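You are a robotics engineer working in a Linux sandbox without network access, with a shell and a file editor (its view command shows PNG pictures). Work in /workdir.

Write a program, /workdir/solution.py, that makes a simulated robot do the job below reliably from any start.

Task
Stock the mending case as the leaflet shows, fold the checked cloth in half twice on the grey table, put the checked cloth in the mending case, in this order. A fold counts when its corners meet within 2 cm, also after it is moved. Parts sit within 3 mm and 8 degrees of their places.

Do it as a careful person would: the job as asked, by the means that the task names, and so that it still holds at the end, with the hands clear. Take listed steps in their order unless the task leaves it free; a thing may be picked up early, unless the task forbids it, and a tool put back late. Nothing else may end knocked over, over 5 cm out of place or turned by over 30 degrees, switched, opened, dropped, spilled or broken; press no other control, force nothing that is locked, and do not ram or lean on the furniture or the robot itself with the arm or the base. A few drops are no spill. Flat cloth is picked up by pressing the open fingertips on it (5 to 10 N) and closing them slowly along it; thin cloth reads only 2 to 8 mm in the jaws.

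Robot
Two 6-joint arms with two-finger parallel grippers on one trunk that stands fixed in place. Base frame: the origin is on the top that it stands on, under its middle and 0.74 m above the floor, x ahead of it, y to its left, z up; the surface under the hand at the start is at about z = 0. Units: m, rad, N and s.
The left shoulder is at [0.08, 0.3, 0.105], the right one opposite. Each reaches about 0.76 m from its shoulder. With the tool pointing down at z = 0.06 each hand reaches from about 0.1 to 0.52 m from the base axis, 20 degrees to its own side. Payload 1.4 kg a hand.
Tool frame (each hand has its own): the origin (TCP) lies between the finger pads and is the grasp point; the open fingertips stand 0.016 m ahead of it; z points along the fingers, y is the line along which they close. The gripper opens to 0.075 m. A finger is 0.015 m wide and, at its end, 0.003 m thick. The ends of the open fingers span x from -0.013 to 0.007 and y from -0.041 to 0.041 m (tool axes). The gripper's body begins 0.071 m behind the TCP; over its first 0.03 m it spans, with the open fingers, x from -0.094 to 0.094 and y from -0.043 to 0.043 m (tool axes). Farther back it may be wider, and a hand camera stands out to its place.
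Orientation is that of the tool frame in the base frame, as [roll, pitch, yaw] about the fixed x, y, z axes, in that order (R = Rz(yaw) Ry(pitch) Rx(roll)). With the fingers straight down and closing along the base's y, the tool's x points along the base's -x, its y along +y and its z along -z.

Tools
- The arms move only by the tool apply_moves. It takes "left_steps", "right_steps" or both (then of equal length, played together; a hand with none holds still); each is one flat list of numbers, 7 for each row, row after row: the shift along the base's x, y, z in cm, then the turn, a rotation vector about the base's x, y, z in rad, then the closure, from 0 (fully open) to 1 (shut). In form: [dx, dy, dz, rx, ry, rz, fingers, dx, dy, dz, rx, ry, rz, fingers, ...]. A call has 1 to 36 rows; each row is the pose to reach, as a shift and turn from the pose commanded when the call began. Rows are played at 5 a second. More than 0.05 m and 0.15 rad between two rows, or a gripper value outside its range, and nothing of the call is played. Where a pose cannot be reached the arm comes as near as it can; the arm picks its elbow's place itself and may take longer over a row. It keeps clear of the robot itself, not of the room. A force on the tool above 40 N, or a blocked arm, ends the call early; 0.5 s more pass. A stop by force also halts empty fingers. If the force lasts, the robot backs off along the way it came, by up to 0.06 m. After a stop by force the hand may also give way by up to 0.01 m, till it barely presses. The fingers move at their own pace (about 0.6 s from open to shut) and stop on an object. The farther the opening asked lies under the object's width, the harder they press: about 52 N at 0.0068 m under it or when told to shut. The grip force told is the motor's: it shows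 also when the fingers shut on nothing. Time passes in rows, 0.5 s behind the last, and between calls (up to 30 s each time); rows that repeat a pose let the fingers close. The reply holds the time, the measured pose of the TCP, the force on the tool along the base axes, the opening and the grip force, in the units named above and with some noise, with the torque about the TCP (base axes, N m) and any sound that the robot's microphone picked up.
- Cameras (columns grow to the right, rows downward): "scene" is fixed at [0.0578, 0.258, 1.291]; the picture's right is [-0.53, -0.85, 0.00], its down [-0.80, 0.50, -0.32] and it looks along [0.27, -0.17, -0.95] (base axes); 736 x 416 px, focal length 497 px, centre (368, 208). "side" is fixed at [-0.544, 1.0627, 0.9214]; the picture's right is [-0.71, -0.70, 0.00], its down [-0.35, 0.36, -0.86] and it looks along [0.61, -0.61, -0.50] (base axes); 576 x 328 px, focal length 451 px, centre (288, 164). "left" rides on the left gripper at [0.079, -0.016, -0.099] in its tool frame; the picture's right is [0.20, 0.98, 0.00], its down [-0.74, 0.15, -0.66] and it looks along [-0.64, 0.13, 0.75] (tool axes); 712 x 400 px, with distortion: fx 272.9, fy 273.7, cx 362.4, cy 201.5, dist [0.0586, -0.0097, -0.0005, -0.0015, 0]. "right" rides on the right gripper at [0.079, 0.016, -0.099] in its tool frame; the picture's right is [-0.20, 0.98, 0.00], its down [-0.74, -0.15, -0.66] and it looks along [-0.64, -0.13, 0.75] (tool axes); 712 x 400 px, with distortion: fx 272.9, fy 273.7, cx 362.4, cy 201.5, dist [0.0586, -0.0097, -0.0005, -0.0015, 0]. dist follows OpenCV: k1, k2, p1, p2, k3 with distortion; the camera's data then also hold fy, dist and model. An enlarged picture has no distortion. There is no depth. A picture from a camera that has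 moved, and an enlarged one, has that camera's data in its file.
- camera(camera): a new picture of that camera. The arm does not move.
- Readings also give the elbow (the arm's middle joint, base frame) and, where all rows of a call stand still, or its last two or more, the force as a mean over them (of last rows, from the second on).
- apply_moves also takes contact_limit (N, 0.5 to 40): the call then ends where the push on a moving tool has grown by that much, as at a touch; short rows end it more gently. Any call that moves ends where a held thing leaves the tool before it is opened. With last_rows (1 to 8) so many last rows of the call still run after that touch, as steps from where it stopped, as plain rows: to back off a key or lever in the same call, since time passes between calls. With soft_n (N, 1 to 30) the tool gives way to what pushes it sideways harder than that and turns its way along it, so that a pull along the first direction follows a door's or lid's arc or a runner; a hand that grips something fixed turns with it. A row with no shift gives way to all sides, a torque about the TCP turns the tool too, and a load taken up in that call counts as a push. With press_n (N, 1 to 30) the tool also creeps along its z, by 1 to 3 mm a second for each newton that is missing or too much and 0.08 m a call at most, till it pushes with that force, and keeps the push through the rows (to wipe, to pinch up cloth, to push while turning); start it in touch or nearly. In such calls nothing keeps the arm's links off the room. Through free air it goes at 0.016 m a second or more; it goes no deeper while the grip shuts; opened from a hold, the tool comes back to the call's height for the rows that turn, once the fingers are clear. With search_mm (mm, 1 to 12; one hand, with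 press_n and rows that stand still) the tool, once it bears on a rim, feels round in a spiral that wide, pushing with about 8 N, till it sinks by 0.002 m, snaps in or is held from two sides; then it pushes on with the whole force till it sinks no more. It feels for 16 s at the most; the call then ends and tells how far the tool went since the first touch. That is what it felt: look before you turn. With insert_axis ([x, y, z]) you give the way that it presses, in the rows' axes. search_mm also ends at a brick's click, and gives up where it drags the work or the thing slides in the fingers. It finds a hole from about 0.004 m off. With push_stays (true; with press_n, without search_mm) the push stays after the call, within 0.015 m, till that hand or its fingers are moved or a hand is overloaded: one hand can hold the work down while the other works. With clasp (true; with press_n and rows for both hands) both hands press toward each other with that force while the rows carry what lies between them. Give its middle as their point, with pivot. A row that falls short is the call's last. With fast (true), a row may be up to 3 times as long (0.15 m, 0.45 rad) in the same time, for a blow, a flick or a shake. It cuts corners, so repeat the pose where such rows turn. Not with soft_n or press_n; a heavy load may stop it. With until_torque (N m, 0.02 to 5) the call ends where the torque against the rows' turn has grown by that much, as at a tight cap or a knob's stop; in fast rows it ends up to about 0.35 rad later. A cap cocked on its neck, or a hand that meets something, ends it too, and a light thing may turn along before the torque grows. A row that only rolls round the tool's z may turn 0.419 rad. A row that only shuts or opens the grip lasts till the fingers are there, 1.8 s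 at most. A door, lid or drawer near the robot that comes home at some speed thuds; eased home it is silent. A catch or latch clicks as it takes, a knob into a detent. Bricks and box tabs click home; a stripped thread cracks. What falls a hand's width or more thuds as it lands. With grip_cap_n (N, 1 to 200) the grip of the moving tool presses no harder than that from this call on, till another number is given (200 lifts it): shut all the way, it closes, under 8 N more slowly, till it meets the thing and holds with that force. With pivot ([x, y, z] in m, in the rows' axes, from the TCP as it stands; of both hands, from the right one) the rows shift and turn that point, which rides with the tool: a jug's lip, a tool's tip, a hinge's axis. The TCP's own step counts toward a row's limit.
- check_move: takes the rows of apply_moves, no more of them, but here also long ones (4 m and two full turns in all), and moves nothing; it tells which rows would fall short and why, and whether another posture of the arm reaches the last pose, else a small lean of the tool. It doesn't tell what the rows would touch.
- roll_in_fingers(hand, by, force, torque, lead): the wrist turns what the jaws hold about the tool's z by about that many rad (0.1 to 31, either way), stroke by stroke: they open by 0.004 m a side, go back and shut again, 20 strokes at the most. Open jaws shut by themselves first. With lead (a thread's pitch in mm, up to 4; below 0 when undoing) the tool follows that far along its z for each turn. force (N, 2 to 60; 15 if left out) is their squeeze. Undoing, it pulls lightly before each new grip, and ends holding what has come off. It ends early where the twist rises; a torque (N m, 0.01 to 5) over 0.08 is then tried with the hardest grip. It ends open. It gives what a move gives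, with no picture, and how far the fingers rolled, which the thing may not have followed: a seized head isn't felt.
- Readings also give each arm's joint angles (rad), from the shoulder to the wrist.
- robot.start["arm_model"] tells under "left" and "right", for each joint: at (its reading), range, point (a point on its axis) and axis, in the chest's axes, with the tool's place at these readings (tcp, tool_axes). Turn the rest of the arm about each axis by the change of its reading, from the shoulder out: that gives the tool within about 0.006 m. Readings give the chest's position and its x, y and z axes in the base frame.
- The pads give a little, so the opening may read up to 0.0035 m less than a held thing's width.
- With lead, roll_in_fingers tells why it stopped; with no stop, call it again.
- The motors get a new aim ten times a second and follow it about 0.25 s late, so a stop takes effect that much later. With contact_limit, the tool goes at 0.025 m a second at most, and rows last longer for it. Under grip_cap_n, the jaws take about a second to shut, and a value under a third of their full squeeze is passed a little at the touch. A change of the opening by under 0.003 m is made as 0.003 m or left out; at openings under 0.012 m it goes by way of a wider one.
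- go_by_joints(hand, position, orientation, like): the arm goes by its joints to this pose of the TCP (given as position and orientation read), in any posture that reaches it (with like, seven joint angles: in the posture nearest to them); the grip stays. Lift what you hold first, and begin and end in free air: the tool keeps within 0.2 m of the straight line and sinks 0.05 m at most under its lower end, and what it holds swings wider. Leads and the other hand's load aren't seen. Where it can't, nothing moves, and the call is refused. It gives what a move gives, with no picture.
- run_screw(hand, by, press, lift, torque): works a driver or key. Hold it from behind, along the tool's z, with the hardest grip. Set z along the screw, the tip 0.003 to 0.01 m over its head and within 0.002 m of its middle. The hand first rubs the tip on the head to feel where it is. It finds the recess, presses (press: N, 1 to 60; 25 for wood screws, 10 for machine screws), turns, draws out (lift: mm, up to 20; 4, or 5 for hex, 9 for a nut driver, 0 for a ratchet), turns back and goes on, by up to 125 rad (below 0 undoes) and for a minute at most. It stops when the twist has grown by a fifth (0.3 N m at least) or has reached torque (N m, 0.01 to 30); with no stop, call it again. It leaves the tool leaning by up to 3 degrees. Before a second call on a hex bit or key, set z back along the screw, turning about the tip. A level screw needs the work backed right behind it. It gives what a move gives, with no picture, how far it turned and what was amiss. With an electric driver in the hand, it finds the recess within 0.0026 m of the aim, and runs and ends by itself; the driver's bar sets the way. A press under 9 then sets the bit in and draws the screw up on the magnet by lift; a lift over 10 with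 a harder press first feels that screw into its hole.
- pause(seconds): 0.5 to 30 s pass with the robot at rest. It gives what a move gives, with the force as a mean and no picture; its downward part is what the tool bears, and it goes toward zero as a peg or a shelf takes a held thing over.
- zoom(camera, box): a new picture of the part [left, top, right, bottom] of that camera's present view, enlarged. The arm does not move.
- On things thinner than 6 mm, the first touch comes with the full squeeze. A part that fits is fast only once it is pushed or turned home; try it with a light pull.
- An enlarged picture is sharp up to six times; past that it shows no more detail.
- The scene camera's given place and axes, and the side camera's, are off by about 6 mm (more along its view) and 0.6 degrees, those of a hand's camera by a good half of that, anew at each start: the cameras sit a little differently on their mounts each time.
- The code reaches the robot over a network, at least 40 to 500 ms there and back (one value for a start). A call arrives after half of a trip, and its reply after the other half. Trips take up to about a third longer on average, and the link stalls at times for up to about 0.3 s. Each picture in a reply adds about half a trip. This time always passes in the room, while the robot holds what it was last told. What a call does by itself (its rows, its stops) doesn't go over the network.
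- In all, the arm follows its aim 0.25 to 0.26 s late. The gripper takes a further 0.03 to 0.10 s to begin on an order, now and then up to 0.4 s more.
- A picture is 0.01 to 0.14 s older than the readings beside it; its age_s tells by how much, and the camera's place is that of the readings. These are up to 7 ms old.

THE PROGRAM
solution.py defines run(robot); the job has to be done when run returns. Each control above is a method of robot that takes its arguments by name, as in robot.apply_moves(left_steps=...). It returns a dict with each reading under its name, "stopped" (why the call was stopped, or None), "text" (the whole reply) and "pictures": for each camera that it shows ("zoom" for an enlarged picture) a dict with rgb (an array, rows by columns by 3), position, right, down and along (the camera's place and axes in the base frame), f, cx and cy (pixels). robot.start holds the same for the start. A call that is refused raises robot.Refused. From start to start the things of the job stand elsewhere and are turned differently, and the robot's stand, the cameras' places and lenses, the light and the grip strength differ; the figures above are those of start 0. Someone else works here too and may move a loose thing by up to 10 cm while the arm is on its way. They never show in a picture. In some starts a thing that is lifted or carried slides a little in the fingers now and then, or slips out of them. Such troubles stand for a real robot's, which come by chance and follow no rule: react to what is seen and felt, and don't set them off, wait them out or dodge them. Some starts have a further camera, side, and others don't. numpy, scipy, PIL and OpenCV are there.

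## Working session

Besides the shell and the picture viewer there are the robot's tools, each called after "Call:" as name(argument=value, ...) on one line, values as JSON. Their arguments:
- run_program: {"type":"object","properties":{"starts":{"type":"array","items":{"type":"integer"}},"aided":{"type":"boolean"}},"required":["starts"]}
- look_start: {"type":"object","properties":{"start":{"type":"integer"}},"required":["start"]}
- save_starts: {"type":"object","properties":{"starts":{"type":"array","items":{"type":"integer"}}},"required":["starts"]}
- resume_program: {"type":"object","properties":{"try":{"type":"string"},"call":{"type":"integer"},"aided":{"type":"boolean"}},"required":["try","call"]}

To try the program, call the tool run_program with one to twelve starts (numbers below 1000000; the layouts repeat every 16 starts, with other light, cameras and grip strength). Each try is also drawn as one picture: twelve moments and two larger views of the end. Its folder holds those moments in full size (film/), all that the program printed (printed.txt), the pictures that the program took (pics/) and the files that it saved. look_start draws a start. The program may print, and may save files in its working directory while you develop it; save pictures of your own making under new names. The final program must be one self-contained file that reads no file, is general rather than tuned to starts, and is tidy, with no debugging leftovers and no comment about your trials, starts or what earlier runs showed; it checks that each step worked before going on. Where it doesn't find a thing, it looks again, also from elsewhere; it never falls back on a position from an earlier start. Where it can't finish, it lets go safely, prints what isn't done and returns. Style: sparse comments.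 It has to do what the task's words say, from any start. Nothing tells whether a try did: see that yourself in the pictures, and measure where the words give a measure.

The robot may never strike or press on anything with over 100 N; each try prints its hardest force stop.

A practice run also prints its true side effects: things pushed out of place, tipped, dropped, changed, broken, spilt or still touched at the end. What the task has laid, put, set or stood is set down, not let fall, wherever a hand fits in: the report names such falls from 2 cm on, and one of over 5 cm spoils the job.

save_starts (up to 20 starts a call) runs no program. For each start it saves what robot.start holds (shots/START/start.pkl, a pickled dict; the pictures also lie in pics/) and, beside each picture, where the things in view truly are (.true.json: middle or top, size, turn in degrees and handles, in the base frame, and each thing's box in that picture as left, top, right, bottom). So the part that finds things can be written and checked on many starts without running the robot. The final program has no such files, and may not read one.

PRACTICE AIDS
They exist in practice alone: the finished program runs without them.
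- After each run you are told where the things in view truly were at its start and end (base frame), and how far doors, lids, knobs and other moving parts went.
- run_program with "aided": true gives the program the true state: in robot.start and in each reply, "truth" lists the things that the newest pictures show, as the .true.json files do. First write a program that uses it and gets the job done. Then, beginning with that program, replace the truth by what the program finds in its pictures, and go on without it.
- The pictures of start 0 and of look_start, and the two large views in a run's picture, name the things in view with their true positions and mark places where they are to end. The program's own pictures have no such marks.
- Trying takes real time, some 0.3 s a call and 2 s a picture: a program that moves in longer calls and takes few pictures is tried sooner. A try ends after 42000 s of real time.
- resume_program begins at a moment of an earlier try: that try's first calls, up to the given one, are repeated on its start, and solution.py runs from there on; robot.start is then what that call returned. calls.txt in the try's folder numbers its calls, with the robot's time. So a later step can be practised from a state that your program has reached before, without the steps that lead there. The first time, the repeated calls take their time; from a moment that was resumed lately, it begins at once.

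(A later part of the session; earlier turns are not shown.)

Call:
run_program(starts=[400,401,403,404,405,406,408,409,410,412,414,415], aided=true)

```text
start 400: the program ran to its end; ended at 517 s after 280 calls; force stops 0; side effects: none; picture: runs/211_start400/film.png
truly, at the start (base frame, m): cotton spool middle [0.608, -0.289, 0.017], turned -85.0 degrees; cotton spool middle [0.57, -0.341, 0.017], turned -99.0 degrees; cotton spool middle [0.171, -0.197, 0.017], turned 55.0 degrees; cotton spool middle [0.337, -0.315, 0.017], turned 88.0 degrees; cotton spool middle [0.617, -0.213, 0.017], turned -111.0 degrees; pin pot middle [0.293, -0.381, 0.013], turned 149.0 degrees; thimble middle [0.333, -0.47, 0.011], turned -112.0 degrees; needle tube middle [0.398, -0.299, 0.031], turned 33.0 degrees; tape measure middle [0.475, -0.467, 0.008], turned -158.0 degrees; checked cloth middle [0.386, 0.232, 0.001], its own corners [[0.227, 0.417, 0.002], [0.205, 0.084, 0.001], [0.536, 0.055, 0.001], [0.559, 0.388, 0.001]], 100% lying open; grey table top [0.348, 0.08, 0.0], turned -90.0 degrees; mending case top [0.441, -0.142, 0.005], turned -90.0 degrees; mending case middle [0.398, -0.142, 0.017], turned -90.0 degrees; mending kit leaflet middle [0.647, 0.203, 0.143], turned -90.0 degrees
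truly, at the end (base frame, m): cotton spool middle [0.608, -0.289, 0.017], turned -85.0 degrees; cotton spool middle [0.57, -0.341, 0.017], turned -99.0 degrees; cotton spool middle [0.171, -0.197, 0.017], turned 55.0 degrees; cotton spool middle [0.337, -0.315, 0.017], turned 88.0 degrees; cotton spool middle [0.617, -0.213, 0.017], turned -111.0 degrees; pin pot middle [0.293, -0.381, 0.013], turned 149.0 degrees; thimble middle [0.333, -0.47, 0.011], turned -112.0 degrees; needle tube middle [0.398, -0.299, 0.031], turned 33.0 degrees; tape measure middle [0.475, -0.467, 0.008], turned -158.0 degrees; checked cloth middle [0.433, -0.138, 0.01], its own corners [[0.358, -0.063, 0.014], [0.35, -0.063, 0.006], [0.351, -0.061, 0.008], [0.363, -0.059, 0.01]], 26% lying open; grey table top [0.348, 0.08, 0.0], turned -90.0 degrees; mending case top [0.441, -0.142, 0.005], turned -90.0 degrees

start 401: the program ran to its end; ended at 347 s after 228 calls; force stops 0; side effects: none; picture: runs/211_start401/film.png
truly, at the start (base frame, m): cotton spool middle [0.13, -0.549, 0.017], turned 121.0 degrees; cotton spool middle [0.202, -0.575, 0.017], turned -163.0 degrees; cotton spool middle [0.37, -0.457, 0.017], turned -91.0 degrees; cotton spool middle [0.022, -0.419, 0.017], turned 75.0 degrees; cotton spool middle [0.473, -0.537, 0.017], turned 107.0 degrees; pin pot middle [0.28, -0.479, 0.013], turned 41.0 degrees; thimble middle [0.557, -0.437, 0.011], turned 62.0 degrees; needle tube middle [0.431, -0.588, 0.031], turned 64.0 degrees; tape measure middle [0.617, -0.387, 0.008], turned 70.0 degrees; checked cloth middle [0.334, 0.078, 0.001], its own corners [[0.124, 0.201, 0.002], [0.21, -0.121, 0.001], [0.533, -0.041, 0.001], [0.446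, 0.281, 0.001]], 100% lying open; grey table top [0.298, -0.07, 0.0], turned -90.0 degrees; mending case top [0.391, -0.292, 0.005], turned -90.0 degrees; mending case middle [0.348, -0.292, 0.017], turned -90.0 degrees; mending kit leaflet middle [0.614, 0.014, 0.143], turned -91.0 degrees
truly, at the end (base frame, m): cotton spool middle [0.13, -0.549, 0.017], turned 121.0 degrees; cotton spool middle [0.202, -0.575, 0.017], turned -163.0 degrees; cotton spool middle [0.37, -0.457, 0.017], turned -91.0 degrees; cotton spool middle [0.022, -0.419, 0.017], turned 75.0 degrees; cotton spool middle [0.473, -0.537, 0.017], turned 107.0 degrees; pin pot middle [0.28, -0.479, 0.013], turned 41.0 degrees; thimble middle [0.557, -0.437, 0.011], turned 62.0 degrees; needle tube middle [0.431, -0.588, 0.031], turned 64.0 degrees; tape measure middle [0.617, -0.387, 0.008], turned 70.0 degrees; checked cloth middle [0.405, -0.296, 0.011], its own corners [[0.334, -0.214, 0.014], [0.331, -0.21, 0.007], [0.334, -0.209, 0.008], [0.347, -0.21, 0.01]], 24% lying open; grey table top [0.298, -0.07, 0.0], turned -90.0 degrees; mending case top [0.391, -0.292, 0.005], turned -90.0 degrees

start 403: the program ran to its end; ended at 385 s after 247 calls; force stops 0; side effects: none; picture: runs/211_start403/film.png
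truly, at the start (base frame, m): cotton spool middle [0.429, -0.584, 0.017], turned 102.0 degrees; cotton spool middle [0.557, -0.492, 0.017], turned -61.0 degrees; cotton spool middle [0.473, -0.566, 0.017], turned -85.0 degrees; cotton spool middle [-0.007, -0.446, 0.017], turned 120.0 degrees; cotton spool middle [0.31, -0.71, 0.017], turned 102.0 degrees; pin pot middle [0.603, -0.441, 0.013], turned -161.0 degrees; thimble middle [0.214, -0.69, 0.011], turned 23.0 degrees; needle tube middle [0.584, -0.56, 0.031], turned -131.0 degrees; tape measure middle [0.243, -0.606, 0.008], turned 13.0 degrees; checked cloth middle [0.323, -0.017, 0.001], its own corners [[0.105, 0.092, 0.002], [0.213, -0.224, 0.001], [0.529, -0.122, 0.001], [0.421, 0.194, 0.001]], 100% lying open; grey table top [0.298, -0.17, 0.0], turned -90.0 degrees; mending case top [0.391, -0.392, 0.005], turned -90.0 degrees; mending kit leaflet middle [0.614, 0.011, 0.143], turned -91.0 degrees; mending case middle [0.348, -0.392, 0.017], turned -90.0 degrees
truly, at the end (base frame, m): cotton spool middle [0.429, -0.584, 0.017], turned 102.0 degrees; cotton spool middle [0.557, -0.492, 0.017], turned -61.0 degrees; cotton spool middle [0.473, -0.566, 0.017], turned -85.0 degrees; cotton spool middle [-0.007, -0.446, 0.017], turned 120.0 degrees; cotton spool middle [0.31, -0.71, 0.017], turned 102.0 degrees; pin pot middle [0.603, -0.441, 0.013], turned -161.0 degrees; thimble middle [0.214, -0.69, 0.011], turned 23.0 degrees; needle tube middle [0.584, -0.56, 0.031], turned -131.0 degrees; tape measure middle [0.243, -0.606, 0.008], turned 13.0 degrees; checked cloth middle [0.396, -0.396, 0.01], its own corners [[0.32, -0.318, 0.014], [0.319, -0.311, 0.006], [0.321, -0.311, 0.008], [0.33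, -0.314, 0.01]], 26% lying open; grey table top [0.298, -0.17, 0.0], turned -90.0 degrees; mending case top [0.391, -0.392, 0.005], turned -90.0 degrees; mending kit leaflet middle [0.614, 0.011, 0.143], turned -91.0 degrees; mending case middle [0.348, -0.392, 0.017], turned -90.0 degrees

start 404: the program ran to its end; ended at 440 s after 247 calls; force stops 0; side effects: none; picture: runs/211_start404/film.png
truly, at the start (base frame, m): cotton spool middle [0.238, -0.55, 0.017], turned -22.0 degrees; cotton spool middle [0.297, -0.564, 0.017], turned -26.0 degrees; cotton spool middle [0.179, -0.671, 0.017], turned -90.0 degrees; cotton spool middle [0.074, -0.525, 0.017], turned -172.0 degrees; cotton spool middle [0.421, -0.557, 0.017], turned 168.0 degrees; pin pot middle [0.36, -0.617, 0.013], turned -133.0 degrees; thimble middle [0.366, -0.712, 0.011], turned -142.0 degrees; needle tube middle [0.007, -0.447, 0.031], turned -57.0 degrees; tape measure middle [0.113, -0.59, 0.008], turned 7.0 degrees; checked cloth middle [0.284, -0.082, 0.001], its own corners [[0.092, 0.068, 0.002], [0.136, -0.263, 0.001], [0.466, -0.226, 0.001], [0.423, 0.105, 0.001]], 100% lying open; grey table top [0.298, -0.17, 0.0], turned -90.0 degrees; mending case top [0.391, -0.392, 0.005], turned -90.0 degrees; mending case middle [0.348, -0.392, 0.017], turned -90.0 degrees; mending kit leaflet middle [0.611, -0.083, 0.143], turned -89.0 degrees
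truly, at the end (base frame, m): cotton spool middle [0.238, -0.55, 0.017], turned -22.0 degrees; cotton spool middle [0.297, -0.564, 0.017], turned -26.0 degrees; cotton spool middle [0.179, -0.671, 0.017], turned -90.0 degrees; cotton spool middle [0.074, -0.525, 0.017], turned -172.0 degrees; cotton spool middle [0.421, -0.557, 0.017], turned 168.0 degrees; pin pot middle [0.36, -0.617, 0.013], turned -133.0 degrees; thimble middle [0.366, -0.712, 0.011], turned -142.0 degrees; needle tube middle [0.007, -0.447, 0.031], turned -57.0 degrees; tape measure middle [0.113, -0.59, 0.008], turned 7.0 degrees; checked cloth middle [0.401, -0.392, 0.01], its own corners [[0.314, -0.319, 0.015], [0.321, -0.321, 0.006], [0.319, -0.321, 0.008], [0.323, -0.305, 0.01]], 27% lying open; grey table top [0.298, -0.17, 0.0], turned -90.0 degrees; mending case top [0.391, -0.392, 0.005], turned -90.0 degrees; mending kit leaflet middle [0.611, -0.083, 0.143], turned -89.0 degrees; mending case middle [0.348, -0.392, 0.017], turned -90.0 degrees

start 405: the program ran to its end; ended at 463 s after 305 calls; force stops 0; side effects: none; picture: runs/211_start405/film.png
truly, at the start (base frame, m): cotton spool middle [0.391, -0.34, 0.017], turned 119.0 degrees; cotton spool middle [0.42, -0.41, 0.017], turned 96.0 degrees; cotton spool middle [0.271, -0.38, 0.017], turned 52.0 degrees; cotton spool middle [0.318, -0.478, 0.017], turned -21.0 degrees; cotton spool middle [0.153, -0.262, 0.017], turned 86.0 degrees; pin pot middle [0.335, -0.321, 0.013], turned 126.0 degrees; thimble middle [0.583, -0.333, 0.011], turned 71.0 degrees; needle tube middle [0.445, -0.316, 0.031], turned 153.0 degrees; tape measure middle [0.223, -0.44, 0.008], turned 131.0 degrees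; checked cloth middle [0.365, 0.21, 0.001], its own corners [[0.146, 0.317, 0.002], [0.257, 0.003, 0.001], [0.572, 0.107, 0.001], [0.461, 0.422, 0.001]], 100% lying open; mending case top [0.441, -0.142, 0.005], turned -90.0 degrees; mending case middle [0.398, -0.142, 0.017], turned -90.0 degrees; mending kit leaflet middle [0.662, 0.301, 0.143], turned -94.0 degrees
truly, at the end (base frame, m): cotton spool middle [0.391, -0.34, 0.017], turned 119.0 degrees; cotton spool middle [0.42, -0.41, 0.017], turned 96.0 degrees; cotton spool middle [0.271, -0.38, 0.017], turned 52.0 degrees; cotton spool middle [0.318, -0.478, 0.017], turned -21.0 degrees; cotton spool middle [0.153, -0.262, 0.017], turned 86.0 degrees; pin pot middle [0.335, -0.321, 0.013], turned 126.0 degrees; thimble middle [0.583, -0.333, 0.011], turned 71.0 degrees; needle tube middle [0.445, -0.316, 0.031], turned 153.0 degrees; tape measure middle [0.223, -0.44, 0.008], turned 131.0 degrees; checked cloth middle [0.455, -0.155, 0.009], its own corners [[0.39, -0.067, 0.016], [0.384, -0.064, 0.007], [0.387, -0.062, 0.008], [0.397, -0.066, 0.011]], 27% lying open; grey table top [0.348, 0.08, 0.0], turned -90.0 degrees; mending case top [0.441, -0.142, 0.005], turned -90.0 degrees; mending case middle [0.398, -0.142, 0.017], turned -90.0 degrees

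start 406: the program ran to its end; ended at 477 s after 268 calls; force stops 0; side effects: none; picture: runs/211_start406/film.png
truly, at the start (base frame, m): cotton spool middle [0.381, -0.362, 0.017], turned -148.0 degrees; cotton spool middle [0.199, -0.219, 0.017], turned 176.0 degrees; cotton spool middle [0.358, -0.48, 0.017], turned -150.0 degrees; cotton spool middle [0.137, -0.377, 0.017], turned 28.0 degrees; cotton spool middle [0.444, -0.449, 0.017], turned 179.0 degrees; pin pot middle [0.237, -0.303, 0.013], turned 19.0 degrees; thimble middle [0.129, -0.243, 0.011], turned -41.0 degrees; needle tube middle [0.496, -0.3, 0.031], turned -67.0 degrees; tape measure middle [0.555, -0.318, 0.008], turned -37.0 degrees; checked cloth middle [0.4, 0.235, 0.001], its own corners [[0.222, 0.401, 0.002], [0.237, 0.067, 0.001], [0.569, 0.076, 0.001], [0.554, 0.409, 0.001]], 100% lying open; grey table top [0.348, 0.08, 0.0], turned -90.0 degrees; mending case top [0.441, -0.142, 0.005], turned -90.0 degrees; mending case middle [0.398, -0.142, 0.017], turned -90.0 degrees; mending kit leaflet middle [0.666, 0.253, 0.143], turned -89.0 degrees
truly, at the end (base frame, m): cotton spool middle [0.381, -0.362, 0.017], turned -148.0 degrees; cotton spool middle [0.199, -0.219, 0.017], turned 176.0 degrees; cotton spool middle [0.358, -0.48, 0.017], turned -150.0 degrees; cotton spool middle [0.137, -0.377, 0.017], turned 28.0 degrees; cotton spool middle [0.444, -0.449, 0.017], turned 179.0 degrees; pin pot middle [0.237, -0.303, 0.013], turned 19.0 degrees; thimble middle [0.129, -0.243, 0.011], turned -41.0 degrees; needle tube middle [0.496, -0.3, 0.031], turned -67.0 degrees; tape measure middle [0.555, -0.318, 0.008], turned -37.0 degrees; checked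 cloth middle [0.45, -0.157, 0.01], its own corners [[0.367, -0.075, 0.019], [0.386, -0.078, 0.006], [0.379, -0.081, 0.007], [0.382, -0.065, 0.018]], 28% lying open; grey table top [0.348, 0.08, 0.0], turned -90.0 degrees; mending case top [0.441, -0.142, 0.005], turned -90.0 degrees; mending case middle [0.398, -0.142, 0.017], turned -90.0 degrees; mending kit leaflet middle [0.666, 0.253, 0.143], turned -89.0 degrees

start 408: the program ran to its end; ended at 544 s after 292 calls; force stops 0; side effects: none; picture: runs/211_start408/film.png
truly, at the start (base frame, m): cotton spool middle [0.224, -0.436, 0.017], turned 161.0 degrees; cotton spool middle [0.141, -0.548, 0.017], turned 29.0 degrees; cotton spool middle [0.245, -0.538, 0.017], turned 99.0 degrees; cotton spool middle [0.599, -0.375, 0.017], turned 159.0 degrees; cotton spool middle [0.349, -0.529, 0.017], turned -36.0 degrees; pin pot middle [0.399, -0.422, 0.013], turned 82.0 degrees; thimble middle [0.494, -0.403, 0.011], turned -43.0 degrees; needle tube middle [0.197, -0.478, 0.031], turned 24.0 degrees; tape measure middle [0.031, -0.447, 0.008], turned 172.0 degrees; checked cloth middle [0.335, 0.129, 0.001], its own corners [[0.145, 0.28, 0.002], [0.186, -0.051, 0.001], [0.516, -0.016, 0.001], [0.475, 0.315, 0.001]], 100% lying open; grey table top [0.298, -0.02, 0.0], turned -90.0 degrees; mending case top [0.391, -0.242, 0.005], turned -90.0 degrees; mending kit leaflet middle [0.611, 0.156, 0.143], turned -86.0 degrees; mending case middle [0.348, -0.242, 0.017], turned -90.0 degrees
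truly, at the end (base frame, m): cotton spool middle [0.224, -0.436, 0.017], turned 161.0 degrees; cotton spool middle [0.141, -0.548, 0.017], turned 29.0 degrees; cotton spool middle [0.245, -0.538, 0.017], turned 99.0 degrees; cotton spool middle [0.599, -0.375, 0.017], turned 159.0 degrees; cotton spool middle [0.349, -0.529, 0.017], turned -36.0 degrees; pin pot middle [0.399, -0.422, 0.013], turned 82.0 degrees; thimble middle [0.494, -0.403, 0.011], turned -43.0 degrees; needle tube middle [0.197, -0.478, 0.031], turned 24.0 degrees; tape measure middle [0.031, -0.447, 0.008], turned 172.0 degrees; checked cloth middle [0.413, -0.255, 0.01], its own corners [[0.33, -0.189, 0.016], [0.345, -0.161, 0.008], [0.34, -0.169, 0.008], [0.335, -0.18, 0.009]], 27% lying open; grey table top [0.298, -0.02, 0.0], turned -90.0 degrees; mending case top [0.391, -0.242, 0.005], turned -90.0 degrees

start 409: the program ran to its end; ended at 357 s after 222 calls; force stops 0; side effects: none; picture: runs/211_start409/film.png
truly, at the start (base frame, m): cotton spool middle [0.367, -0.557, 0.017], turned -92.0 degrees; cotton spool middle [0.422, -0.606, 0.017], turned 103.0 degrees; cotton spool middle [0.454, -0.67, 0.017], turned 170.0 degrees; cotton spool middle [0.14, -0.508, 0.017], turned 2.0 degrees; cotton spool middle [0.188, -0.489, 0.017], turned 12.0 degrees; pin pot middle [0.661, -0.443, 0.013], turned 84.0 degrees; thimble middle [0.395, -0.515, 0.011], turned 91.0 degrees; needle tube middle [0.45, -0.559, 0.031], turned -173.0 degrees; tape measure middle [0.298, -0.525, 0.008], turned -175.0 degrees; checked cloth middle [0.336, 0.042, 0.001], its own corners [[0.105, 0.118, 0.002], [0.256, -0.179, 0.001], [0.555, -0.034, 0.001], [0.404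, 0.264, 0.001]], 100% lying open; grey table top [0.348, -0.12, 0.0], turned -90.0 degrees; mending case top [0.441, -0.342, 0.005], turned -90.0 degrees; mending kit leaflet middle [0.66, 0.069, 0.143], turned -92.0 degrees; mending case middle [0.398, -0.342, 0.017], turned -90.0 degrees
truly, at the end (base frame, m): cotton spool middle [0.367, -0.557, 0.017], turned -92.0 degrees; cotton spool middle [0.422, -0.606, 0.017], turned 103.0 degrees; cotton spool middle [0.454, -0.67, 0.017], turned 170.0 degrees; cotton spool middle [0.14, -0.508, 0.017], turned 2.0 degrees; cotton spool middle [0.188, -0.489, 0.017], turned 12.0 degrees; pin pot middle [0.661, -0.443, 0.013], turned 84.0 degrees; thimble middle [0.395, -0.515, 0.011], turned 91.0 degrees; needle tube middle [0.45, -0.559, 0.031], turned -173.0 degrees; tape measure middle [0.298, -0.525, 0.008], turned -175.0 degrees; checked cloth middle [0.47, -0.358, 0.011], its own corners [[0.406, -0.277, 0.024], [0.393, -0.274, 0.007], [0.395, -0.271, 0.008], [0.406, -0.274, 0.018]], 26% lying open; grey table top [0.348, -0.12, 0.0], turned -90.0 degrees; mending case top [0.441, -0.342, 0.005], turned -90.0 degrees; mending case middle [0.398, -0.342, 0.017], turned -90.0 degrees

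start 410: the program ran to its end; ended at 381 s after 245 calls; force stops 0; side effects: none; picture: runs/211_start410/film.png
truly, at the start (base frame, m): cotton spool middle [0.123, -0.439, 0.017], turned -124.0 degrees; cotton spool middle [0.41, -0.429, 0.017], turned -116.0 degrees; cotton spool middle [0.235, -0.405, 0.017], turned 1.0 degrees; cotton spool middle [0.623, -0.323, 0.017], turned -165.0 degrees; cotton spool middle [0.309, -0.442, 0.017], turned -82.0 degrees; pin pot middle [0.337, -0.519, 0.013], turned -90.0 degrees; thimble middle [0.503, -0.441, 0.011], turned 87.0 degrees; needle tube middle [0.338, -0.589, 0.031], turned 54.0 degrees; tape measure middle [0.554, -0.508, 0.008], turned -115.0 degrees; checked cloth middle [0.332, 0.099, 0.001], its own corners [[0.164, 0.275, 0.002], [0.159, -0.059, 0.001], [0.492, -0.07, 0.001], [0.496, 0.264, 0.001]], 100% lying open; grey table top [0.348, -0.02, 0.0], turned -90.0 degrees; mending case top [0.441, -0.242, 0.005], turned -90.0 degrees; mending kit leaflet middle [0.666, 0.09, 0.143], turned -88.0 degrees; mending case middle [0.398, -0.242, 0.017], turned -90.0 degrees
truly, at the end (base frame, m): cotton spool middle [0.123, -0.439, 0.017], turned -124.0 degrees; cotton spool middle [0.41, -0.429, 0.017], turned -116.0 degrees; cotton spool middle [0.235, -0.405, 0.017], turned 1.0 degrees; cotton spool middle [0.623, -0.323, 0.017], turned -165.0 degrees; cotton spool middle [0.309, -0.442, 0.017], turned -82.0 degrees; pin pot middle [0.337, -0.519, 0.013], turned -90.0 degrees; thimble middle [0.503, -0.441, 0.011], turned 87.0 degrees; needle tube middle [0.338, -0.589, 0.031], turned 54.0 degrees; tape measure middle [0.554, -0.508, 0.008], turned -115.0 degrees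; checked cloth middle [0.465, -0.247, 0.01], its own corners [[0.391, -0.167, 0.012], [0.393, -0.165, 0.006], [0.393, -0.157, 0.008], [0.4, -0.154, 0.01]], 27% lying open; grey table top [0.348, -0.02, 0.0], turned -90.0 degrees; mending case top [0.441, -0.242, 0.005], turned -90.0 degrees; mending kit leaflet middle [0.666, 0.09, 0.143], turned -88.0 degrees

start 412: the program ran to its end; ended at 694 s after 398 calls; force stops 0; side effects: none; picture: runs/211_start412/film.png
truly, at the start (base frame, m): cotton spool middle [0.262, -0.296, 0.017], turned -46.0 degrees; cotton spool middle [0.373, -0.397, 0.017], turned -142.0 degrees; cotton spool middle [0.131, -0.433, 0.017], turned -128.0 degrees; cotton spool middle [0.579, -0.356, 0.017], turned -25.0 degrees; cotton spool middle [0.436, -0.303, 0.017], turned 135.0 degrees; pin pot middle [0.485, -0.388, 0.013], turned 57.0 degrees; thimble middle [0.306, -0.489, 0.011], turned -143.0 degrees; needle tube middle [0.636, -0.378, 0.031], turned 104.0 degrees; tape measure middle [0.141, -0.214, 0.008], turned 153.0 degrees; checked cloth middle [0.353, 0.18, 0.001], its own corners [[0.157, 0.325, 0.002], [0.21, -0.005, 0.001], [0.539, 0.041, 0.001], [0.487, 0.37, 0.001]], 100% lying open; grey table top [0.348, 0.08, 0.0], turned -90.0 degrees; mending case top [0.441, -0.142, 0.005], turned -90.0 degrees; mending case middle [0.398, -0.142, 0.017], turned -90.0 degrees; mending kit leaflet middle [0.664, 0.196, 0.143], turned -93.0 degrees
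truly, at the end (base frame, m): cotton spool middle [0.262, -0.296, 0.017], turned -46.0 degrees; cotton spool middle [0.373, -0.397, 0.017], turned -142.0 degrees; cotton spool middle [0.131, -0.433, 0.017], turned -128.0 degrees; cotton spool middle [0.579, -0.356, 0.017], turned -25.0 degrees; cotton spool middle [0.436, -0.303, 0.017], turned 135.0 degrees; pin pot middle [0.485, -0.388, 0.013], turned 57.0 degrees; thimble middle [0.306, -0.489, 0.011], turned -143.0 degrees; needle tube middle [0.636, -0.378, 0.031], turned 104.0 degrees; tape measure middle [0.141, -0.214, 0.008], turned 153.0 degrees; checked cloth middle [0.445, -0.151, 0.01], its own corners [[0.353, -0.081, 0.017], [0.368, -0.075, 0.006], [0.372, -0.075, 0.008], [0.362, -0.073, 0.011]], 27% lying open; grey table top [0.348, 0.08, 0.0], turned -90.0 degrees; mending case top [0.441, -0.142, 0.005], turned -90.0 degrees; mending kit leaflet middle [0.664, 0.196, 0.143], turned -93.0 degrees; mending case middle [0.398, -0.142, 0.017], turned -90.0 degrees

start 414: the program ran to its end; ended at 436 s after 267 calls; force stops 0; side effects: none; picture: runs/211_start414/film.png
truly, at the start (base frame, m): cotton spool middle [0.465, -0.314, 0.017], turned 29.0 degrees; cotton spool middle [0.592, -0.308, 0.017], turned -33.0 degrees; cotton spool middle [0.27, -0.454, 0.017], turned 60.0 degrees; cotton spool middle [0.146, -0.342, 0.017], turned 137.0 degrees; cotton spool middle [0.273, -0.372, 0.017], turned 65.0 degrees; pin pot middle [0.342, -0.43, 0.013], turned 57.0 degrees; thimble middle [0.162, -0.124, 0.011], turned 9.0 degrees; needle tube middle [0.473, -0.396, 0.031], turned -18.0 degrees; tape measure middle [0.331, -0.327, 0.008], turned -177.0 degrees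; checked cloth middle [0.369, 0.211, 0.001], its own corners [[0.194, 0.38, 0.002], [0.203, 0.046, 0.001], [0.536, 0.049, 0.001], [0.526, 0.383, 0.001]], 100% lying open; grey table top [0.348, 0.08, 0.0], turned -90.0 degrees; mending case top [0.441, -0.142, 0.005], turned -90.0 degrees; mending case middle [0.398, -0.142, 0.017], turned -90.0 degrees; mending kit leaflet middle [0.674, 0.284, 0.143], turned -91.0 degrees
truly, at the end (base frame, m): cotton spool middle [0.465, -0.314, 0.017], turned 29.0 degrees; cotton spool middle [0.592, -0.308, 0.017], turned -33.0 degrees; cotton spool middle [0.27, -0.454, 0.017], turned 60.0 degrees; cotton spool middle [0.146, -0.342, 0.017], turned 137.0 degrees; cotton spool middle [0.273, -0.372, 0.017], turned 65.0 degrees; pin pot middle [0.342, -0.43, 0.013], turned 57.0 degrees; thimble middle [0.162, -0.124, 0.011], turned 9.0 degrees; needle tube middle [0.473, -0.396, 0.031], turned -18.0 degrees; tape measure middle [0.331, -0.327, 0.008], turned -177.0 degrees; checked cloth middle [0.438, -0.147, 0.01], its own corners [[0.355, -0.074, 0.011], [0.354, -0.069, 0.006], [0.356, -0.068, 0.008], [0.363, -0.071, 0.009]], 26% lying open; grey table top [0.348, 0.08, 0.0], turned -90.0 degrees; mending case top [0.441, -0.142, 0.005], turned -90.0 degrees

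start 415: the program ran to its end; ended at 540 s after 287 calls; force stops 0; side effects: none; picture: runs/211_start415/film.png
truly, at the start (base frame, m): cotton spool middle [0.34, -0.462, 0.017], turned 42.0 degrees; cotton spool middle [0.438, -0.356, 0.017], turned 110.0 degrees; cotton spool middle [0.577, -0.315, 0.017], turned -36.0 degrees; cotton spool middle [0.215, -0.371, 0.017], turned 172.0 degrees; cotton spool middle [0.581, -0.475, 0.017], turned 101.0 degrees; pin pot middle [0.191, -0.281, 0.013], turned -2.0 degrees; thimble middle [0.186, -0.18, 0.011], turned -105.0 degrees; tape measure middle [0.149, -0.461, 0.008], turned -81.0 degrees; checked cloth middle [0.335, 0.195, 0.001], its own corners [[0.136, 0.335, 0.002], [0.197, 0.007, 0.001], [0.525, 0.061, 0.001], [0.464, 0.389, 0.001]], 100% lying open; grey table top [0.348, 0.08, 0.0], turned -90.0 degrees; mending case top [0.441, -0.142, 0.005], turned -90.0 degrees; mending case middle [0.398, -0.142, 0.017], turned -90.0 degrees; mending kit leaflet middle [0.659, 0.2, 0.143], turned -88.0 degrees
truly, at the end (base frame, m): cotton spool middle [0.34, -0.462, 0.017], turned 42.0 degrees; cotton spool middle [0.577, -0.315, 0.017], turned -36.0 degrees; cotton spool middle [0.581, -0.475, 0.017], turned 101.0 degrees; pin pot middle [0.191, -0.281, 0.013], turned -2.0 degrees; thimble middle [0.186, -0.18, 0.011], turned -105.0 degrees; needle tube middle [0.269, -0.467, 0.031], turned -115.0 degrees; tape measure middle [0.149, -0.461, 0.008], turned -81.0 degrees; checked cloth middle [0.456, -0.155, 0.01], its own corners [[0.382, -0.071, 0.014], [0.385, -0.069, 0.006], [0.387, -0.065, 0.008], [0.391, -0.066, 0.01]], 26% lying open; grey table top [0.348, 0.08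, 0.0], turned -90.0 degrees; mending case top [0.441, -0.142, 0.005], turned -90.0 degrees; mending case middle [0.398, -0.142, 0.017], turned -90.0 degrees; mending kit leaflet middle [0.659, 0.2, 0.143], turned -88.0 degrees
```

```bash
cd /workdir; cp -r src old/src_v27; python3 t208.py 211; python3 t222.py 211 | grep -v "^  line -\?[0-9]"; for s in 406 408 409 412 405; do echo == $s; ./lg 211_start$s 'GAP|behind|TROUBLE|roll' | tail -n +3 | cut -c1-150; done
```

```text
400 {look: 0, stow: 1, DEPTHS: (0.024, 0.025), INSETS: (0.028, 0.03)}
  line gather 22 19 gap 1.7/2.2 4.5 => @242,80 3:-8,1,-3 2:2,-9,-4 1:7,-7,-6 | max 17 0.029 0.27
401 {look: 0, stow: 1, DEPTHS: (0.024, 0.027), INSETS: (0.028, 0.03)}
  line gather 24 18 gap 2.3/2.9 4.4 => @253,-27 3:-12,5,-4 2:-3,-1,-6 1:0,0,-8 | max 13 0.027 0.27
403 {look: 0, stow: 1, DEPTHS: (0.024, 0.023), INSETS: (0.028, 0.03)}
  line gather 21 18 gap 2.3/3.0 4.6 => @256,-70 3:-3,0,-2 2:-3,-9,-4 1:0,-7,-6 | max 10 0.024 0.28
404 {look: 0, stow: 1, DEPTHS: (0.024, 0.025), INSETS: (0.028, 0.03)}
  line gather 25 27 gap 2.7/2.0 3.1 => @239,-79 3:-13,1,-9 2:4,-2,-9 1:2,4,-10 | max 17 0.023 0.27
405 {look: 0, stow: 1, DEPTHS: (0.024, 0.023), INSETS: (0.028, 0.03)}
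  line gather 20 16 gap 2.8/2.0 4.0 => @255,82 3:-2,0,-2 2:2,-6,-5 1:7,-6,-6 | max 11 0.029 0.27
406 {look: 0, stow: 1, DEPTHS: (0.024, 0.027), INSETS: (0.028, 0.03)}
  line gather 24 18 gap 3.1/2.5 3.1/2.5 => @278,70 3:-11,7,-4 2:4,14,-12 1:-7,21,-13 | max 25 0.023 0.27
408 {look: 0, stow: 1, DEPTHS: (0.024, 0.023), INSETS: (0.028, 0.03)}
  line gather 16 2 gap 2.6/2.2 2.6/1.9 => @278,15 3:-9,-2,-7 2:-20,-1,-8 1:-29,6,-10 | max 31 0.025 0.28
409 {look: 0, stow: 1, DEPTHS: (0.024, 0.025), INSETS: (0.028, 0.03)}
  line gather 21 14 gap 2.4/3.0 4.3 => @268,-63 3:-1,-5,-1 2:-3,-14,-12 1:2,-10,-14 | max 18 0.033 0.28
410 {look: 0, stow: 1, DEPTHS: (0.024, 0.027), INSETS: (0.028, 0.03)}
  line gather 26 17 gap 2.3/2.7 2.9 => @260,-5 3:-13,0,-2 2:-6,-4,-4 1:0,-1,-6 | max 13 0.026 0.28
412 {look: 0, stow: 1, DEPTHS: (0.024, 0.025), INSETS: (0.028, 0.03)} TROUBLE the fingers did not catch the cloth [('persist', 2651), ('fold_twice', 2538), ('fold', 2530), ('make', 2344), ('take_up', 2134)]
  line gather 11 7 gap 2.0/1.5 2.0/1.5 => 03:-6,-3 z1,10 12:-5,-1 z1,3 | max 11 0.028 0.51
414 {look: 0, stow: 1, DEPTHS: (0.024, 0.023), INSETS: (0.028, 0.03)}
  line gather 25 24 gap 1.9/2.9 4.8 => @260,82 3:-2,1,-2 2:-4,-5,-3 1:-2,-5,-5 | max 7 0.021 0.27
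415 {look: 0, stow: 1, DEPTHS: (0.024, 0.025), INSETS: (0.028, 0.03)}
  line gather 25 21 gap 1.9/2.7 4.2 => @267,66 3:-8,0,-4 2:-7,-5,-5 1:-2,-3,-7 | max 9 0.028 0.28
== 406
122 245s GAP 3.1 2.5
124 247s NOTE behind 0.4793
141 276s GAP 3.1 2.5
143 278s NOTE behind 0.0
159 300s NOTE roll -57.7 -0.2793 landing -24.9 4.7
165 309s NOTE roll -38.3 0.5488 landing -23.6 9.5
171 317s NOTE roll -27.2 0.5517 landing -22.3 10.0
241 442s GAP 3.8
261 467s GAP 3.6 room [0.0123]
== 408
145 309s GAP 2.6 2.2
147 311s NOTE behind 0.4516
164 340s GAP 2.6 1.9
166 342s NOTE behind 0.0
182 364s NOTE roll -58.4 0.3884 landing -30.9 -3.3
188 374s NOTE roll -38.4 0.0187 landing -30.7 -2.9586
194 382s NOTE roll -35.9 2.1718 landing -30.6 -1.9218
265 508s GAP 4.3
285 533s GAP 4.1 room [0.013]
== 409
101 189s GAP 2.4 3.0
103 190s NOTE behind 0.0
119 210s NOTE roll -58.3 0.3492 landing -36.6 -13.6
125 218s NOTE roll -36.3 -3.3 landing -34.3 -9.1
195 328s GAP 4.3
215 348s GAP 4.3 room [0.0115]
== 412
128 255s GAP 2.0 1.5
130 257s NOTE behind 0.5576
147 285s GAP 2.0 1.5
149 287s NOTE behind 0.2949
166 316s GAP 2.0 2.0
168 318s NOTE behind 0.3779
185 347s GAP 2.0 2.9
187 349s NOTE behind 0.1613
192 357s TROUBLE the fingers did not catch the cloth [('persist', 2651), ('fold_twice', 2538), ('fold', 2530), ('make', 2344), ('take_up', 2134)]
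224 417s GAP 2.6 1.4
226 419s NOTE behind 0.4516
243 448s GAP 2.6 1.5
245 450s NOTE behind 0.2535
262 479s GAP 2.6 2.6
264 481s NOTE behind 0.0
280 503s NOTE roll -60.2 2.2198 landing -24.4 5.7
286 512s NOTE roll -40.4 0.1496 landing -23.6 8.4
292 521s NOTE roll -26.8 0.1896 landing -23.6 7.1
372 659s GAP 4.3
392 685s GAP 4.3 room [0.0115]
== 405
157 269s GAP 2.8 2.0
159 271s NOTE behind 0.0
175 289s NOTE roll -55.8 -2.2093 landing -22.5 0.0454
181 296s NOTE roll -38.5 2.7356 landing -22.0 1.7393
187 303s NOTE roll -28.4 3.4 landing -21.5 3.8
193 310s NOTE roll -27.1 2.5658 landing -20.5 3.7
199 316s NOTE roll -24.1 0.606 landing -20.5 2.9059
272 426s GAP 4.0
292 446s GAP 3.8 room [0.0123]Traceback (most recent call last):
  File "/workdir/t208.py", line 2, in <module>
    from t193 import *
  File "/workdir/t193.py", line 18, in <module>
    base=float(re.findall(r'LANDING = .35, (\S+)',open(f'runs/{r}/solution.py').read())[0])*1000
               ~~~~~~~~~~~~~~~~~~~~~~~~~~~~~~~~~~~~~~~~~~~~~~~~~~~~~~~~~~~~~~~~~~~~~~~~^^^
IndexError: list index out of range
```

```bash
cd /workdir && sed -i "s/base=float(re.findall(r'LANDING = .35, (\\\\S+)'/base=float(re.findall(r'LANDING = .*.35, (\\\\S+)'/" t193.py; python3 t208.py 211; cat t212.py | cut -c1-260; grep -n "def dev_now" -A16 src/dev_hooks.py | cut -c1-240; ./lg 211_start406 | awk '$1>=108 && $1<=126' | cut -c1-250
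```

```text
211/401  L1  h 0.06 top27 fb  3 | c0   0,  0,  8 c3 -12,  6,  4 c2  -3, -1 | pre30  -6,  4 21  -5,  1 | M 14  16
211/403  L3  h 0.11 top24 fb  2 | c0   1,  7,  6 c3  -2,  7,  4 c2  -3, -2 | pre30  -6,  4 21  -5, -1 | M 10  12
211/404  L4  h 0.06 top23 fb -9 | c0  -2, -4, 10 c3 -15, -2,  1 c2   2, -6 | pre30  -6,  2 21  -5, -1 | M 17  17
211/408  L8  h-0.00 top25 fb -8 | c0  29, -6, 10 c3  20, -8,  3 c2   9, -7 | pre30  -6,  1 21  -6, -0 | M 31  33
211/409  L9  h 0.06 top33 fb-12 | c0  -1, 10, 14 c3  -3,  5, 13 c2  -5, -4 | pre30  -6,  3 21  -4, -2 | M 19  22
211/410  L10 h-0.01 top26 fb  2 | c0  -0,  1,  6 c3 -13,  1,  4 c2  -6, -3 | pre30  -6,  3 21  -5,  1 | M 14  16
211/400  L0  h 0.22 top29 fb  5 | c0  -5,  8,  6 c3 -13, 11,  3 c2  -5, -1 | pre30  -6,  3 21  -6, -1 | M 17  14
211/405  L5  h 0.22 top29 fb  2 | c0  -6,  7,  6 c3  -7,  8,  4 c2  -5,  1 | pre30  -6,  3 21  -6,  1 | M 12  14
211/406  L6  h 0.21 top23 fb  0 | c0   3,-22, 13 c3  -7,-13,  9 c2   9, -9 | pre30  -5,  5 21  -3, -1 | M 26  23
211/412  L12 h 0.19 top28 fb -1 | c0   5, -9, 12 c3  -2,-12,  7 c2  -1, -2 | pre30  -4, -2 21  -5, -0 | M 16  22
211/414  L14 h 0.22 top21 fb -4 | c0   3,  4,  5 c3   1,  6,  3 c2  -2,  0 | pre30  -7,  2 21  -6,  0 | M  7  10
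211/415  L15 h 0.24 top28 fb  2 | c0   3,  2,  7 c3  -5,  4,  3 c2  -5, -1 | pre30  -5,  3 21  -5, -1 | M 10  11
from t210 import *
import collections
G=collections.defaultdict(list)
for r in R: G[r['name'][:3]].append(r)
for k,g in G.items():
    f=[r for r in g if not r['near']]; n=[r for r in g if r['near']]
    print(k,'inset %.1f depth %.1f dx %.1f dy %.1f x30 %.1f'%tuple(np.mean([r[q] for r in g]) for q in('inset','depth','dx','dy','x30')),'| far S',*sorted('%2d%s'%(r['S'],'*'*r['redo']) for r in f),'| near',*sorted('%2d%s'%(r['S'],'*'*r['redo']) for r in n),'|
74:def dev_now(rig, tag):
75-    if T.get('now'): rig.call('camera', camera='scene'); C = true_corners(rig); dev('now', tag, *[f'{x[0]:.0f},{x[1]:.0f},{x[2]:.0f}' for x in C * 1000], '|', *[f'{x[0]:.0f},{x[1]:.0f},{x[2]:.0f}' for a in rig.arms for x in [tip(a.tool) 
76-def dev_room(arm, tools):
77-    if not T.get('room'): return
78-    j = backward(arm.root, np.array(tools)); hand = np.vstack([finger_balls(arm.gap), HAND_BALLS * arm.mirror]); sets = (*LINK_BALLS, hand)
79-    pts = np.concatenate([apply(f, b[:, :3]) for f, b in zip(links(arm.root, j), sets)], 1)
80-    d = arm.room.distance(pts) - np.vstack(sets)[:, 3]; own = self_clearance(arm.side, j, hand).min(); m = np.minimum(j - LOWER, UPPER - j).min()
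81-    if d.min() < .012 or own < .012 or m < .02: dev('TIGHT', arm.side[0], [f.name for f in traceback.extract_stack()[-6:-2]], round(d.min() * 1000), pts.reshape(-1, 3)[d.argmin()].round(2), 'own', round(own * 1000), 'range', round(m, 2))
82-def virtual_parts(rig):
83-    rig.room.parts = [Part(n, apply(rig.room.case, [*SEATS[n][:2], SEATS[n][3]])) for n in ORDER]
84-def dev_look(arms):
85-    if T.get('look'): [arm.look() for arm in arms]
86-def dev_drop(st):
87-    arm = st.arm; name = arm.held.name
88-    if name not in T.get('drop', {}): return
89-    share = T['drop'].pop(name); x, y, top, bottom = SEATS[name]
90-    def follow(tools, *a, **k):
112 224s NOTE width 166.4
112 224s corner l pinch
113 224s corner r pinch 0:2,0,1 3:-4,4,3
115 232s TIGHT r ['make', 'take_up', 'pinch', 'press'] -12 [0.42 -0.05 0.01] own 207 range 0.42
117 234s now pressed 436,97,1 109,29,1 106,27,3 430,101,3 | 388,234,2 416,122,1
117 234s TIGHT r ['fold', 'make', 'take_up', 'pinch'] -11 [0.4 -0.06 0.01] own 204 range 0.41
119 236s now loaded 435,97,1 109,29,1 106,27,3 430,101,3 | 386,234,2 414,122,1
119 236s TIGHT r ['make', 'take_up', 'pinch', 'squeeze'] -10 [0.4 -0.06 0.01] own 201 range 0.39
121 240s now shut 428,99,1 118,31,1 128,23,2 421,109,3 | 375,228,3 403,122,1
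121 240s TIGHT r ['make', 'take_up', 'pinch', 'carry'] -5 [0.39 -0.06 0.02] own 208 range 0.44
122 245s GAP 3.1 2.5
124 247s NOTE behind 0.4793
125 247s now checked 438,107,17 118,31,1 128,23,2 410,107,30 | 367,224,36 397,122,33
126 250s TIGHT r ['make', 'take_up', 'missed', 'pin_and_open'] -6 [0.42 -0.03 0.04] own 223 range 0.73
```

```bash
cd /workdir && cat > t230.py <<'EOF'
"""t230.py REGEX : every fold-2 pinch, in strip axes (x onward = toward the lying end, y inward from the open edge)"""
import sys,re,glob,numpy as np
def P(l):
    a,b=l.split('|'); g=lambda s:np.array([[float(v) for v in t.split(',')] for t in s.split() if t.count(',')==2]); return g(a),g(b)
ROWS=[]
for d in sorted(glob.glob('runs/*')):
    if not re.match(sys.argv[1],d[5:]): continue
    try: L=open(d+'/log.txt').read().splitlines()
    except: continue
    k=0
    for i,l in enumerate(L):
        if ' now checked' not in l: continue
        f=lambda tag:P([x for x in L[:i] if ' now '+tag in x][-1].split('now '+tag)[1])
        (C0,T0),(C1,T1),(C2,T2),(C3,T3)=f('pressed'),f('loaded'),f('shut'),P(l.split('now checked')[1])
        o=(C0[1]-C0[0])[:2]; o/=np.linalg.norm(o); n=np.array([o[1],-o[0]]); A=np.array([o,n]); q=lambda v:A@v[:2]
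        beh=float([x for x in L[:i] if 'NOTE behind' in x][-1].split()[-1]); gap=[x for x in L[:i] if ' GAP ' in x][-1].split()[-1]
        s=lambda v:'%3.0f,%3.0f'%tuple(q(v))
        mv=[x for x in L[:i] if 'move r' in x and 'grip_cap' in x][-1]; nst=sum('left the tool' in x and 'move r' in x for x in L[max(0,i-30):i])
        ROWS.append(dict(name=d[5:8]+'/'+d[14:],k=k,beh=beh,tip=q(T0[1]-C0[0]),c30=q(C0[3]-C0[0]),m0=q(C2[0]-C0[0]),m3=q(C2[3]-C0[3]),m1=q(C2[1]-C0[1]),m2=q(C2[2]-C0[2]),mt=q(T2[1]-T0[1]),z3=C0[3,2],e0=q(C3[0]-T3[1]),e3=q(C3[3]-T3[1])))
        if __name__=='__main__': print(d[5:8]+'/'+d[14:],k,'tip',s(T0[1]-C0[0]),'z%2.0f'%T0[1,2],'30',s(C0[3]-C0[0]),'z%2.0f'%C0[3,2],'| tip',s(T2[1]-T0[1]),'L',s(T2[0]-T0[0]),'c0',s(C2[0]-C0[0]),'c3',s(C2[3]-C0[3]),'c1',s(C2[1]-C0[1]),'c2',s(C2[2]-C0[2]),'| up c0',s(C3[0]-T3[1]),'%3.0f'%(C3[0,2]-T3[1,2]),'c3',s(C3[3]-T3[1]),'%3.0f'%(C3[3,2]-T3[1,2]),'gap',gap,'MISS' if beh>.12 else '')
        k+=1
EOF
python3 t230.py '21[01]'
```

```text
210/400 0 tip  10, 17 z 1 30   6,  4 z 3 | tip  11,  2 L  11, -1 c0   8,  1 c3  10,  9 c1  -5,  2 c2  -7,  1 | up c0 -39,-11 -30 c3  -2, -8  -4 gap 2.2 MISS
210/400 1 tip  10, 15 z 1 30  12, 15 z 2 | tip  15,  0 L   0,  0 c0  20,  7 c3   7, -0 c1   0,  0 c2  -2, -1 | up c0 -32,-13 -22 c3  -2, -4   0 gap 1.4 MISS
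210/400 2 tip   8, 15 z 1 30  19, 24 z 3 | tip  17,  1 L   0,  0 c0  20,  6 c3   2, -1 c1   0,  0 c2   0,  0 | up c0  -1,-12   2 c3  -1,  5  -2 gap 2.5 
210/401 0 tip  10, 30 z 2 30   7,  2 z 3 | tip  11,  1 L   7, -3 c0  14,  9 c3  10,  5 c1  -5,  8 c2  -6,  8 | up c0  -4,-23   3 c3  -2,-25  10 gap 2.0 
210/403 0 tip  11, 32 z 2 30   7,  3 z 3 | tip  14,  0 L   8, -1 c0  20, 22 c3  13, 14 c1  -5,  3 c2  -7,  3 | up c0  -1,-12   4 c3  -1,-17  13 gap 2.9 
210/404 0 tip  13, 28 z 2 30   6,  3 z 3 | tip  12,  5 L  16, -2 c0  22, 24 c3  15, 29 c1  -7, -1 c2 -16, -8 | up c0  -1,-10  10 c3  -1, -3  21 gap 2.4 
210/405 0 tip  10, 19 z 1 30   5,  3 z 4 | tip  15,  1 L  16, -2 c0  11,  2 c3  13,  5 c1  -3,  5 c2  -7,  2 | up c0  -4,-20  -6 c3  -1,-12  -5 gap 2.2 
210/406 0 tip  14, 17 z 1 30   5,  5 z 3 | tip  19,  2 L  16, -1 c0  28,  0 c3  21,  9 c1  -4,  0 c2  -6, -2 | up c0  -1,-19  -2 c3  -1, -6  14 gap 2.9 
210/408 0 tip  15, 24 z-1 30   6,  2 z 3 | tip  16,  1 L  17, -4 c0  25, 17 c3  20, 14 c1  -2,  5 c2  -4,  5 | up c0  -1, -9  11 c3  -0,-11  16 gap 2.9 
210/409 0 tip  17, 17 z 2 30   7,  1 z 3 | tip  16,  2 L  15, -1 c0  29,  6 c3  21,  4 c1  -3,  3 c2  -3,  3 | up c0  -1,-15  -4 c3  -1,-16  21 gap 2.7 
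210/410 0 tip  18, 31 z 1 30   6,  3 z 3 | tip  21,  3 L  20, -2 c0  30,  5 c3  25,  6 c1  -4,  6 c2  -5,  5 | up c0  -3,-27  -5 c3  -2,-22   2 gap 4.2 
210/412 0 tip  15, 32 z 1 30   5,  4 z 3 | tip  18,  3 L  20, -2 c0  17, 15 c3  20, 14 c1  -6, -2 c2  -6, -2 | up c0 -14,-21   4 c3  -2,-17  22 gap 3.2 
210/414 0 tip  15, 22 z 1 30   6,  4 z 3 | tip  22,  4 L  17, -2 c0  32,  5 c3  25,  7 c1  -4,  3 c2  -4,  2 | up c0  -1,-22  -2 c3  -1,-17  -1 gap 2.9 
210/415 0 tip  21, 17 z 0 30   6,  4 z 3 | tip  17,  1 L  16, -1 c0  29,  2 c3  22,  4 c1  -6,  1 c2  -7,  2 | up c0  -3,-14  -2 c3  -5,-10  10 gap 7.8 
211/400 0 tip  12, 26 z 1 30   6,  3 z 3 | tip  11,  0 L  10, -5 c0  16,  8 c3  11,  5 c1  -7,  4 c2  -8,  3 | up c0  -2,-21   6 c3  -1,-22  11 gap 2.2 
211/401 0 tip  12, 30 z 2 30   6,  4 z 3 | tip  15,  3 L  10, -2 c0  22, 24 c3  15, 21 c1  -4,  1 c2  -5, -0 | up c0  -3, -8   8 c3  -3, -7  21 gap 2.9 
211/403 0 tip  10, 31 z 2 30   6,  4 z 3 | tip  10,  1 L   8, -3 c0  15,  9 c3  12,  5 c1  -6,  0 c2  -7,  1 | up c0  -2,-24   4 c3  -1,-25  10 gap 3.0 
211/404 0 tip  12, 30 z 2 30   6,  2 z 3 | tip   9,  1 L  12, -1 c0  13, 15 c3   8, 19 c1 -13, -5 c2 -21,-10 | up c0  -2,-18  10 c3  -1,-13  24 gap 2.0 
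211/405 0 tip  10, 31 z 1 30   6,  4 z 3 | tip  12, -0 L  11, -0 c0  15,  9 c3  11,  2 c1  -5, -1 c2  -6, -1 | up c0  -4,-24   5 c3  -3,-27   8 gap 2.0 
211/406 0 tip  14, 29 z 1 30   5,  5 z 3 | tip  13,  3 L  14, -3 c0   7,  4 c3   7, 10 c1  -9,  0 c2 -21, -8 | up c0 -37,-23 -16 c3 -10,-17  -3 gap 2.5 MISS
211/406 1 tip  14, 28 z 0 30   7,  9 z 3 | tip  18,  3 L   0,  0 c0  23,  2 c3  17,  5 c1  -1, -0 c2  -1, -1 | up c0  -5,-26 -11 c3  -2,-19  -2 gap 2.5 
211/408 0 tip   7, 28 z-1 30   6,  1 z 3 | tip  11,  3 L   8, -1 c0   3,  6 c3   2,  6 c1  -8,  1 c2 -23, -8 | up c0 -36,-20 -31 c3  -2,-25  12 gap 2.2 MISS
211/408 1 tip   7, 27 z-1 30  14, -5 z 5 | tip  15,  2 L   0,  0 c0  16, 16 c3   2, 12 c1   0,  0 c2   0,  0 | up c0  -1,-14   7 c3  -1,-23  15 gap 1.9 
211/409 0 tip  12, 28 z 2 30   6,  3 z 3 | tip  15,  5 L  15, -3 c0  13, 14 c3   5, 14 c1  -8, -3 c2 -10, -4 | up c0  -9,-27  -9 c3 -10,-21  -9 gap 3.0 
211/410 0 tip  14, 29 z 1 30   6,  3 z 3 | tip  15,  3 L   9, -1 c0  23, 21 c3  14, 19 c1  -4,  2 c2  -5,  0 | up c0  -2,-11   7 c3  -2,-10  21 gap 2.7 
211/412 0 tip  11, 36 z 4 30   6,  2 z 3 | tip   9,  1 L  12, -5 c0  10,  9 c3   5, 12 c1  -5, 11 c2  -8, 12 | up c0 -38,-26 -32 c3  -2,-25  19 gap 1.5 MISS
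211/412 1 tip  11, 34 z 3 30   6,  1 z 5 | tip  12,  1 L   0,  0 c0  11,  5 c3   9,  7 c1   0,  0 c2   0,  0 | up c0 -32,-34 -30 c3  -1,-26  23 gap 1.5 MISS
211/412 2 tip  12, 31 z 3 30   6,  3 z 8 | tip  16,  3 L   0,  0 c0  11,  7 c3  12,  2 c1   0,  0 c2   0,  0 | up c0 -21,-21  -9 c3  -1,-31  13 gap 2.0 MISS
211/412 3 tip  11, 30 z 2 30   5,  1 z10 | tip  14,  0 L   0,  0 c0  -0,  2 c3  11, -2 c1  -2, -1 c2   0,  0 | up c0 -17,-35   5 c3  -5,-34  13 gap 2.9 MISS
211/412 4 tip   8, 36 z 3 30   5, -2 z 8 | tip  15,  3 L  13,  0 c0   1,  2 c3  12, 13 c1   0,  0 c2  -3, -2 | up c0 -31,-31 -25 c3   0,-30  23 gap 1.4 MISS
211/412 5 tip   7, 33 z 3 30   4, -3 z 6 | tip  14,  2 L   0,  0 c0   1,  3 c3   3,  5 c1   0,  0 c2   0,  0 | up c0 -27,-36 -28 c3 -10,-34  -8 gap 1.5 MISS
211/412 6 tip  11, 29 z 1 30   3,  2 z 3 | tip  15,  3 L   0,  0 c0  11, 15 c3   8, 10 c1   0,  0 c2   0,  0 | up c0  -9,-20   1 c3 -10,-23   2 gap 2.6 
211/414 0 tip  10, 27 z 1 30   7,  3 z 3 | tip  13,  1 L  13, -5 c0  18,  7 c3  12,  3 c1  -8, 12 c2 -13, 11 | up c0  -2,-23   6 c3  -2,-24  11 gap 2.9 
211/415 0 tip  12, 30 z 0 30   5,  3 z 3 | tip  15,  1 L   9, -2 c0  22, 21 c3  17, 12 c1  -4,  2 c2  -5,  3 | up c0  -1,-10   7 c3  -1,-15  15 gap 2.7 
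```

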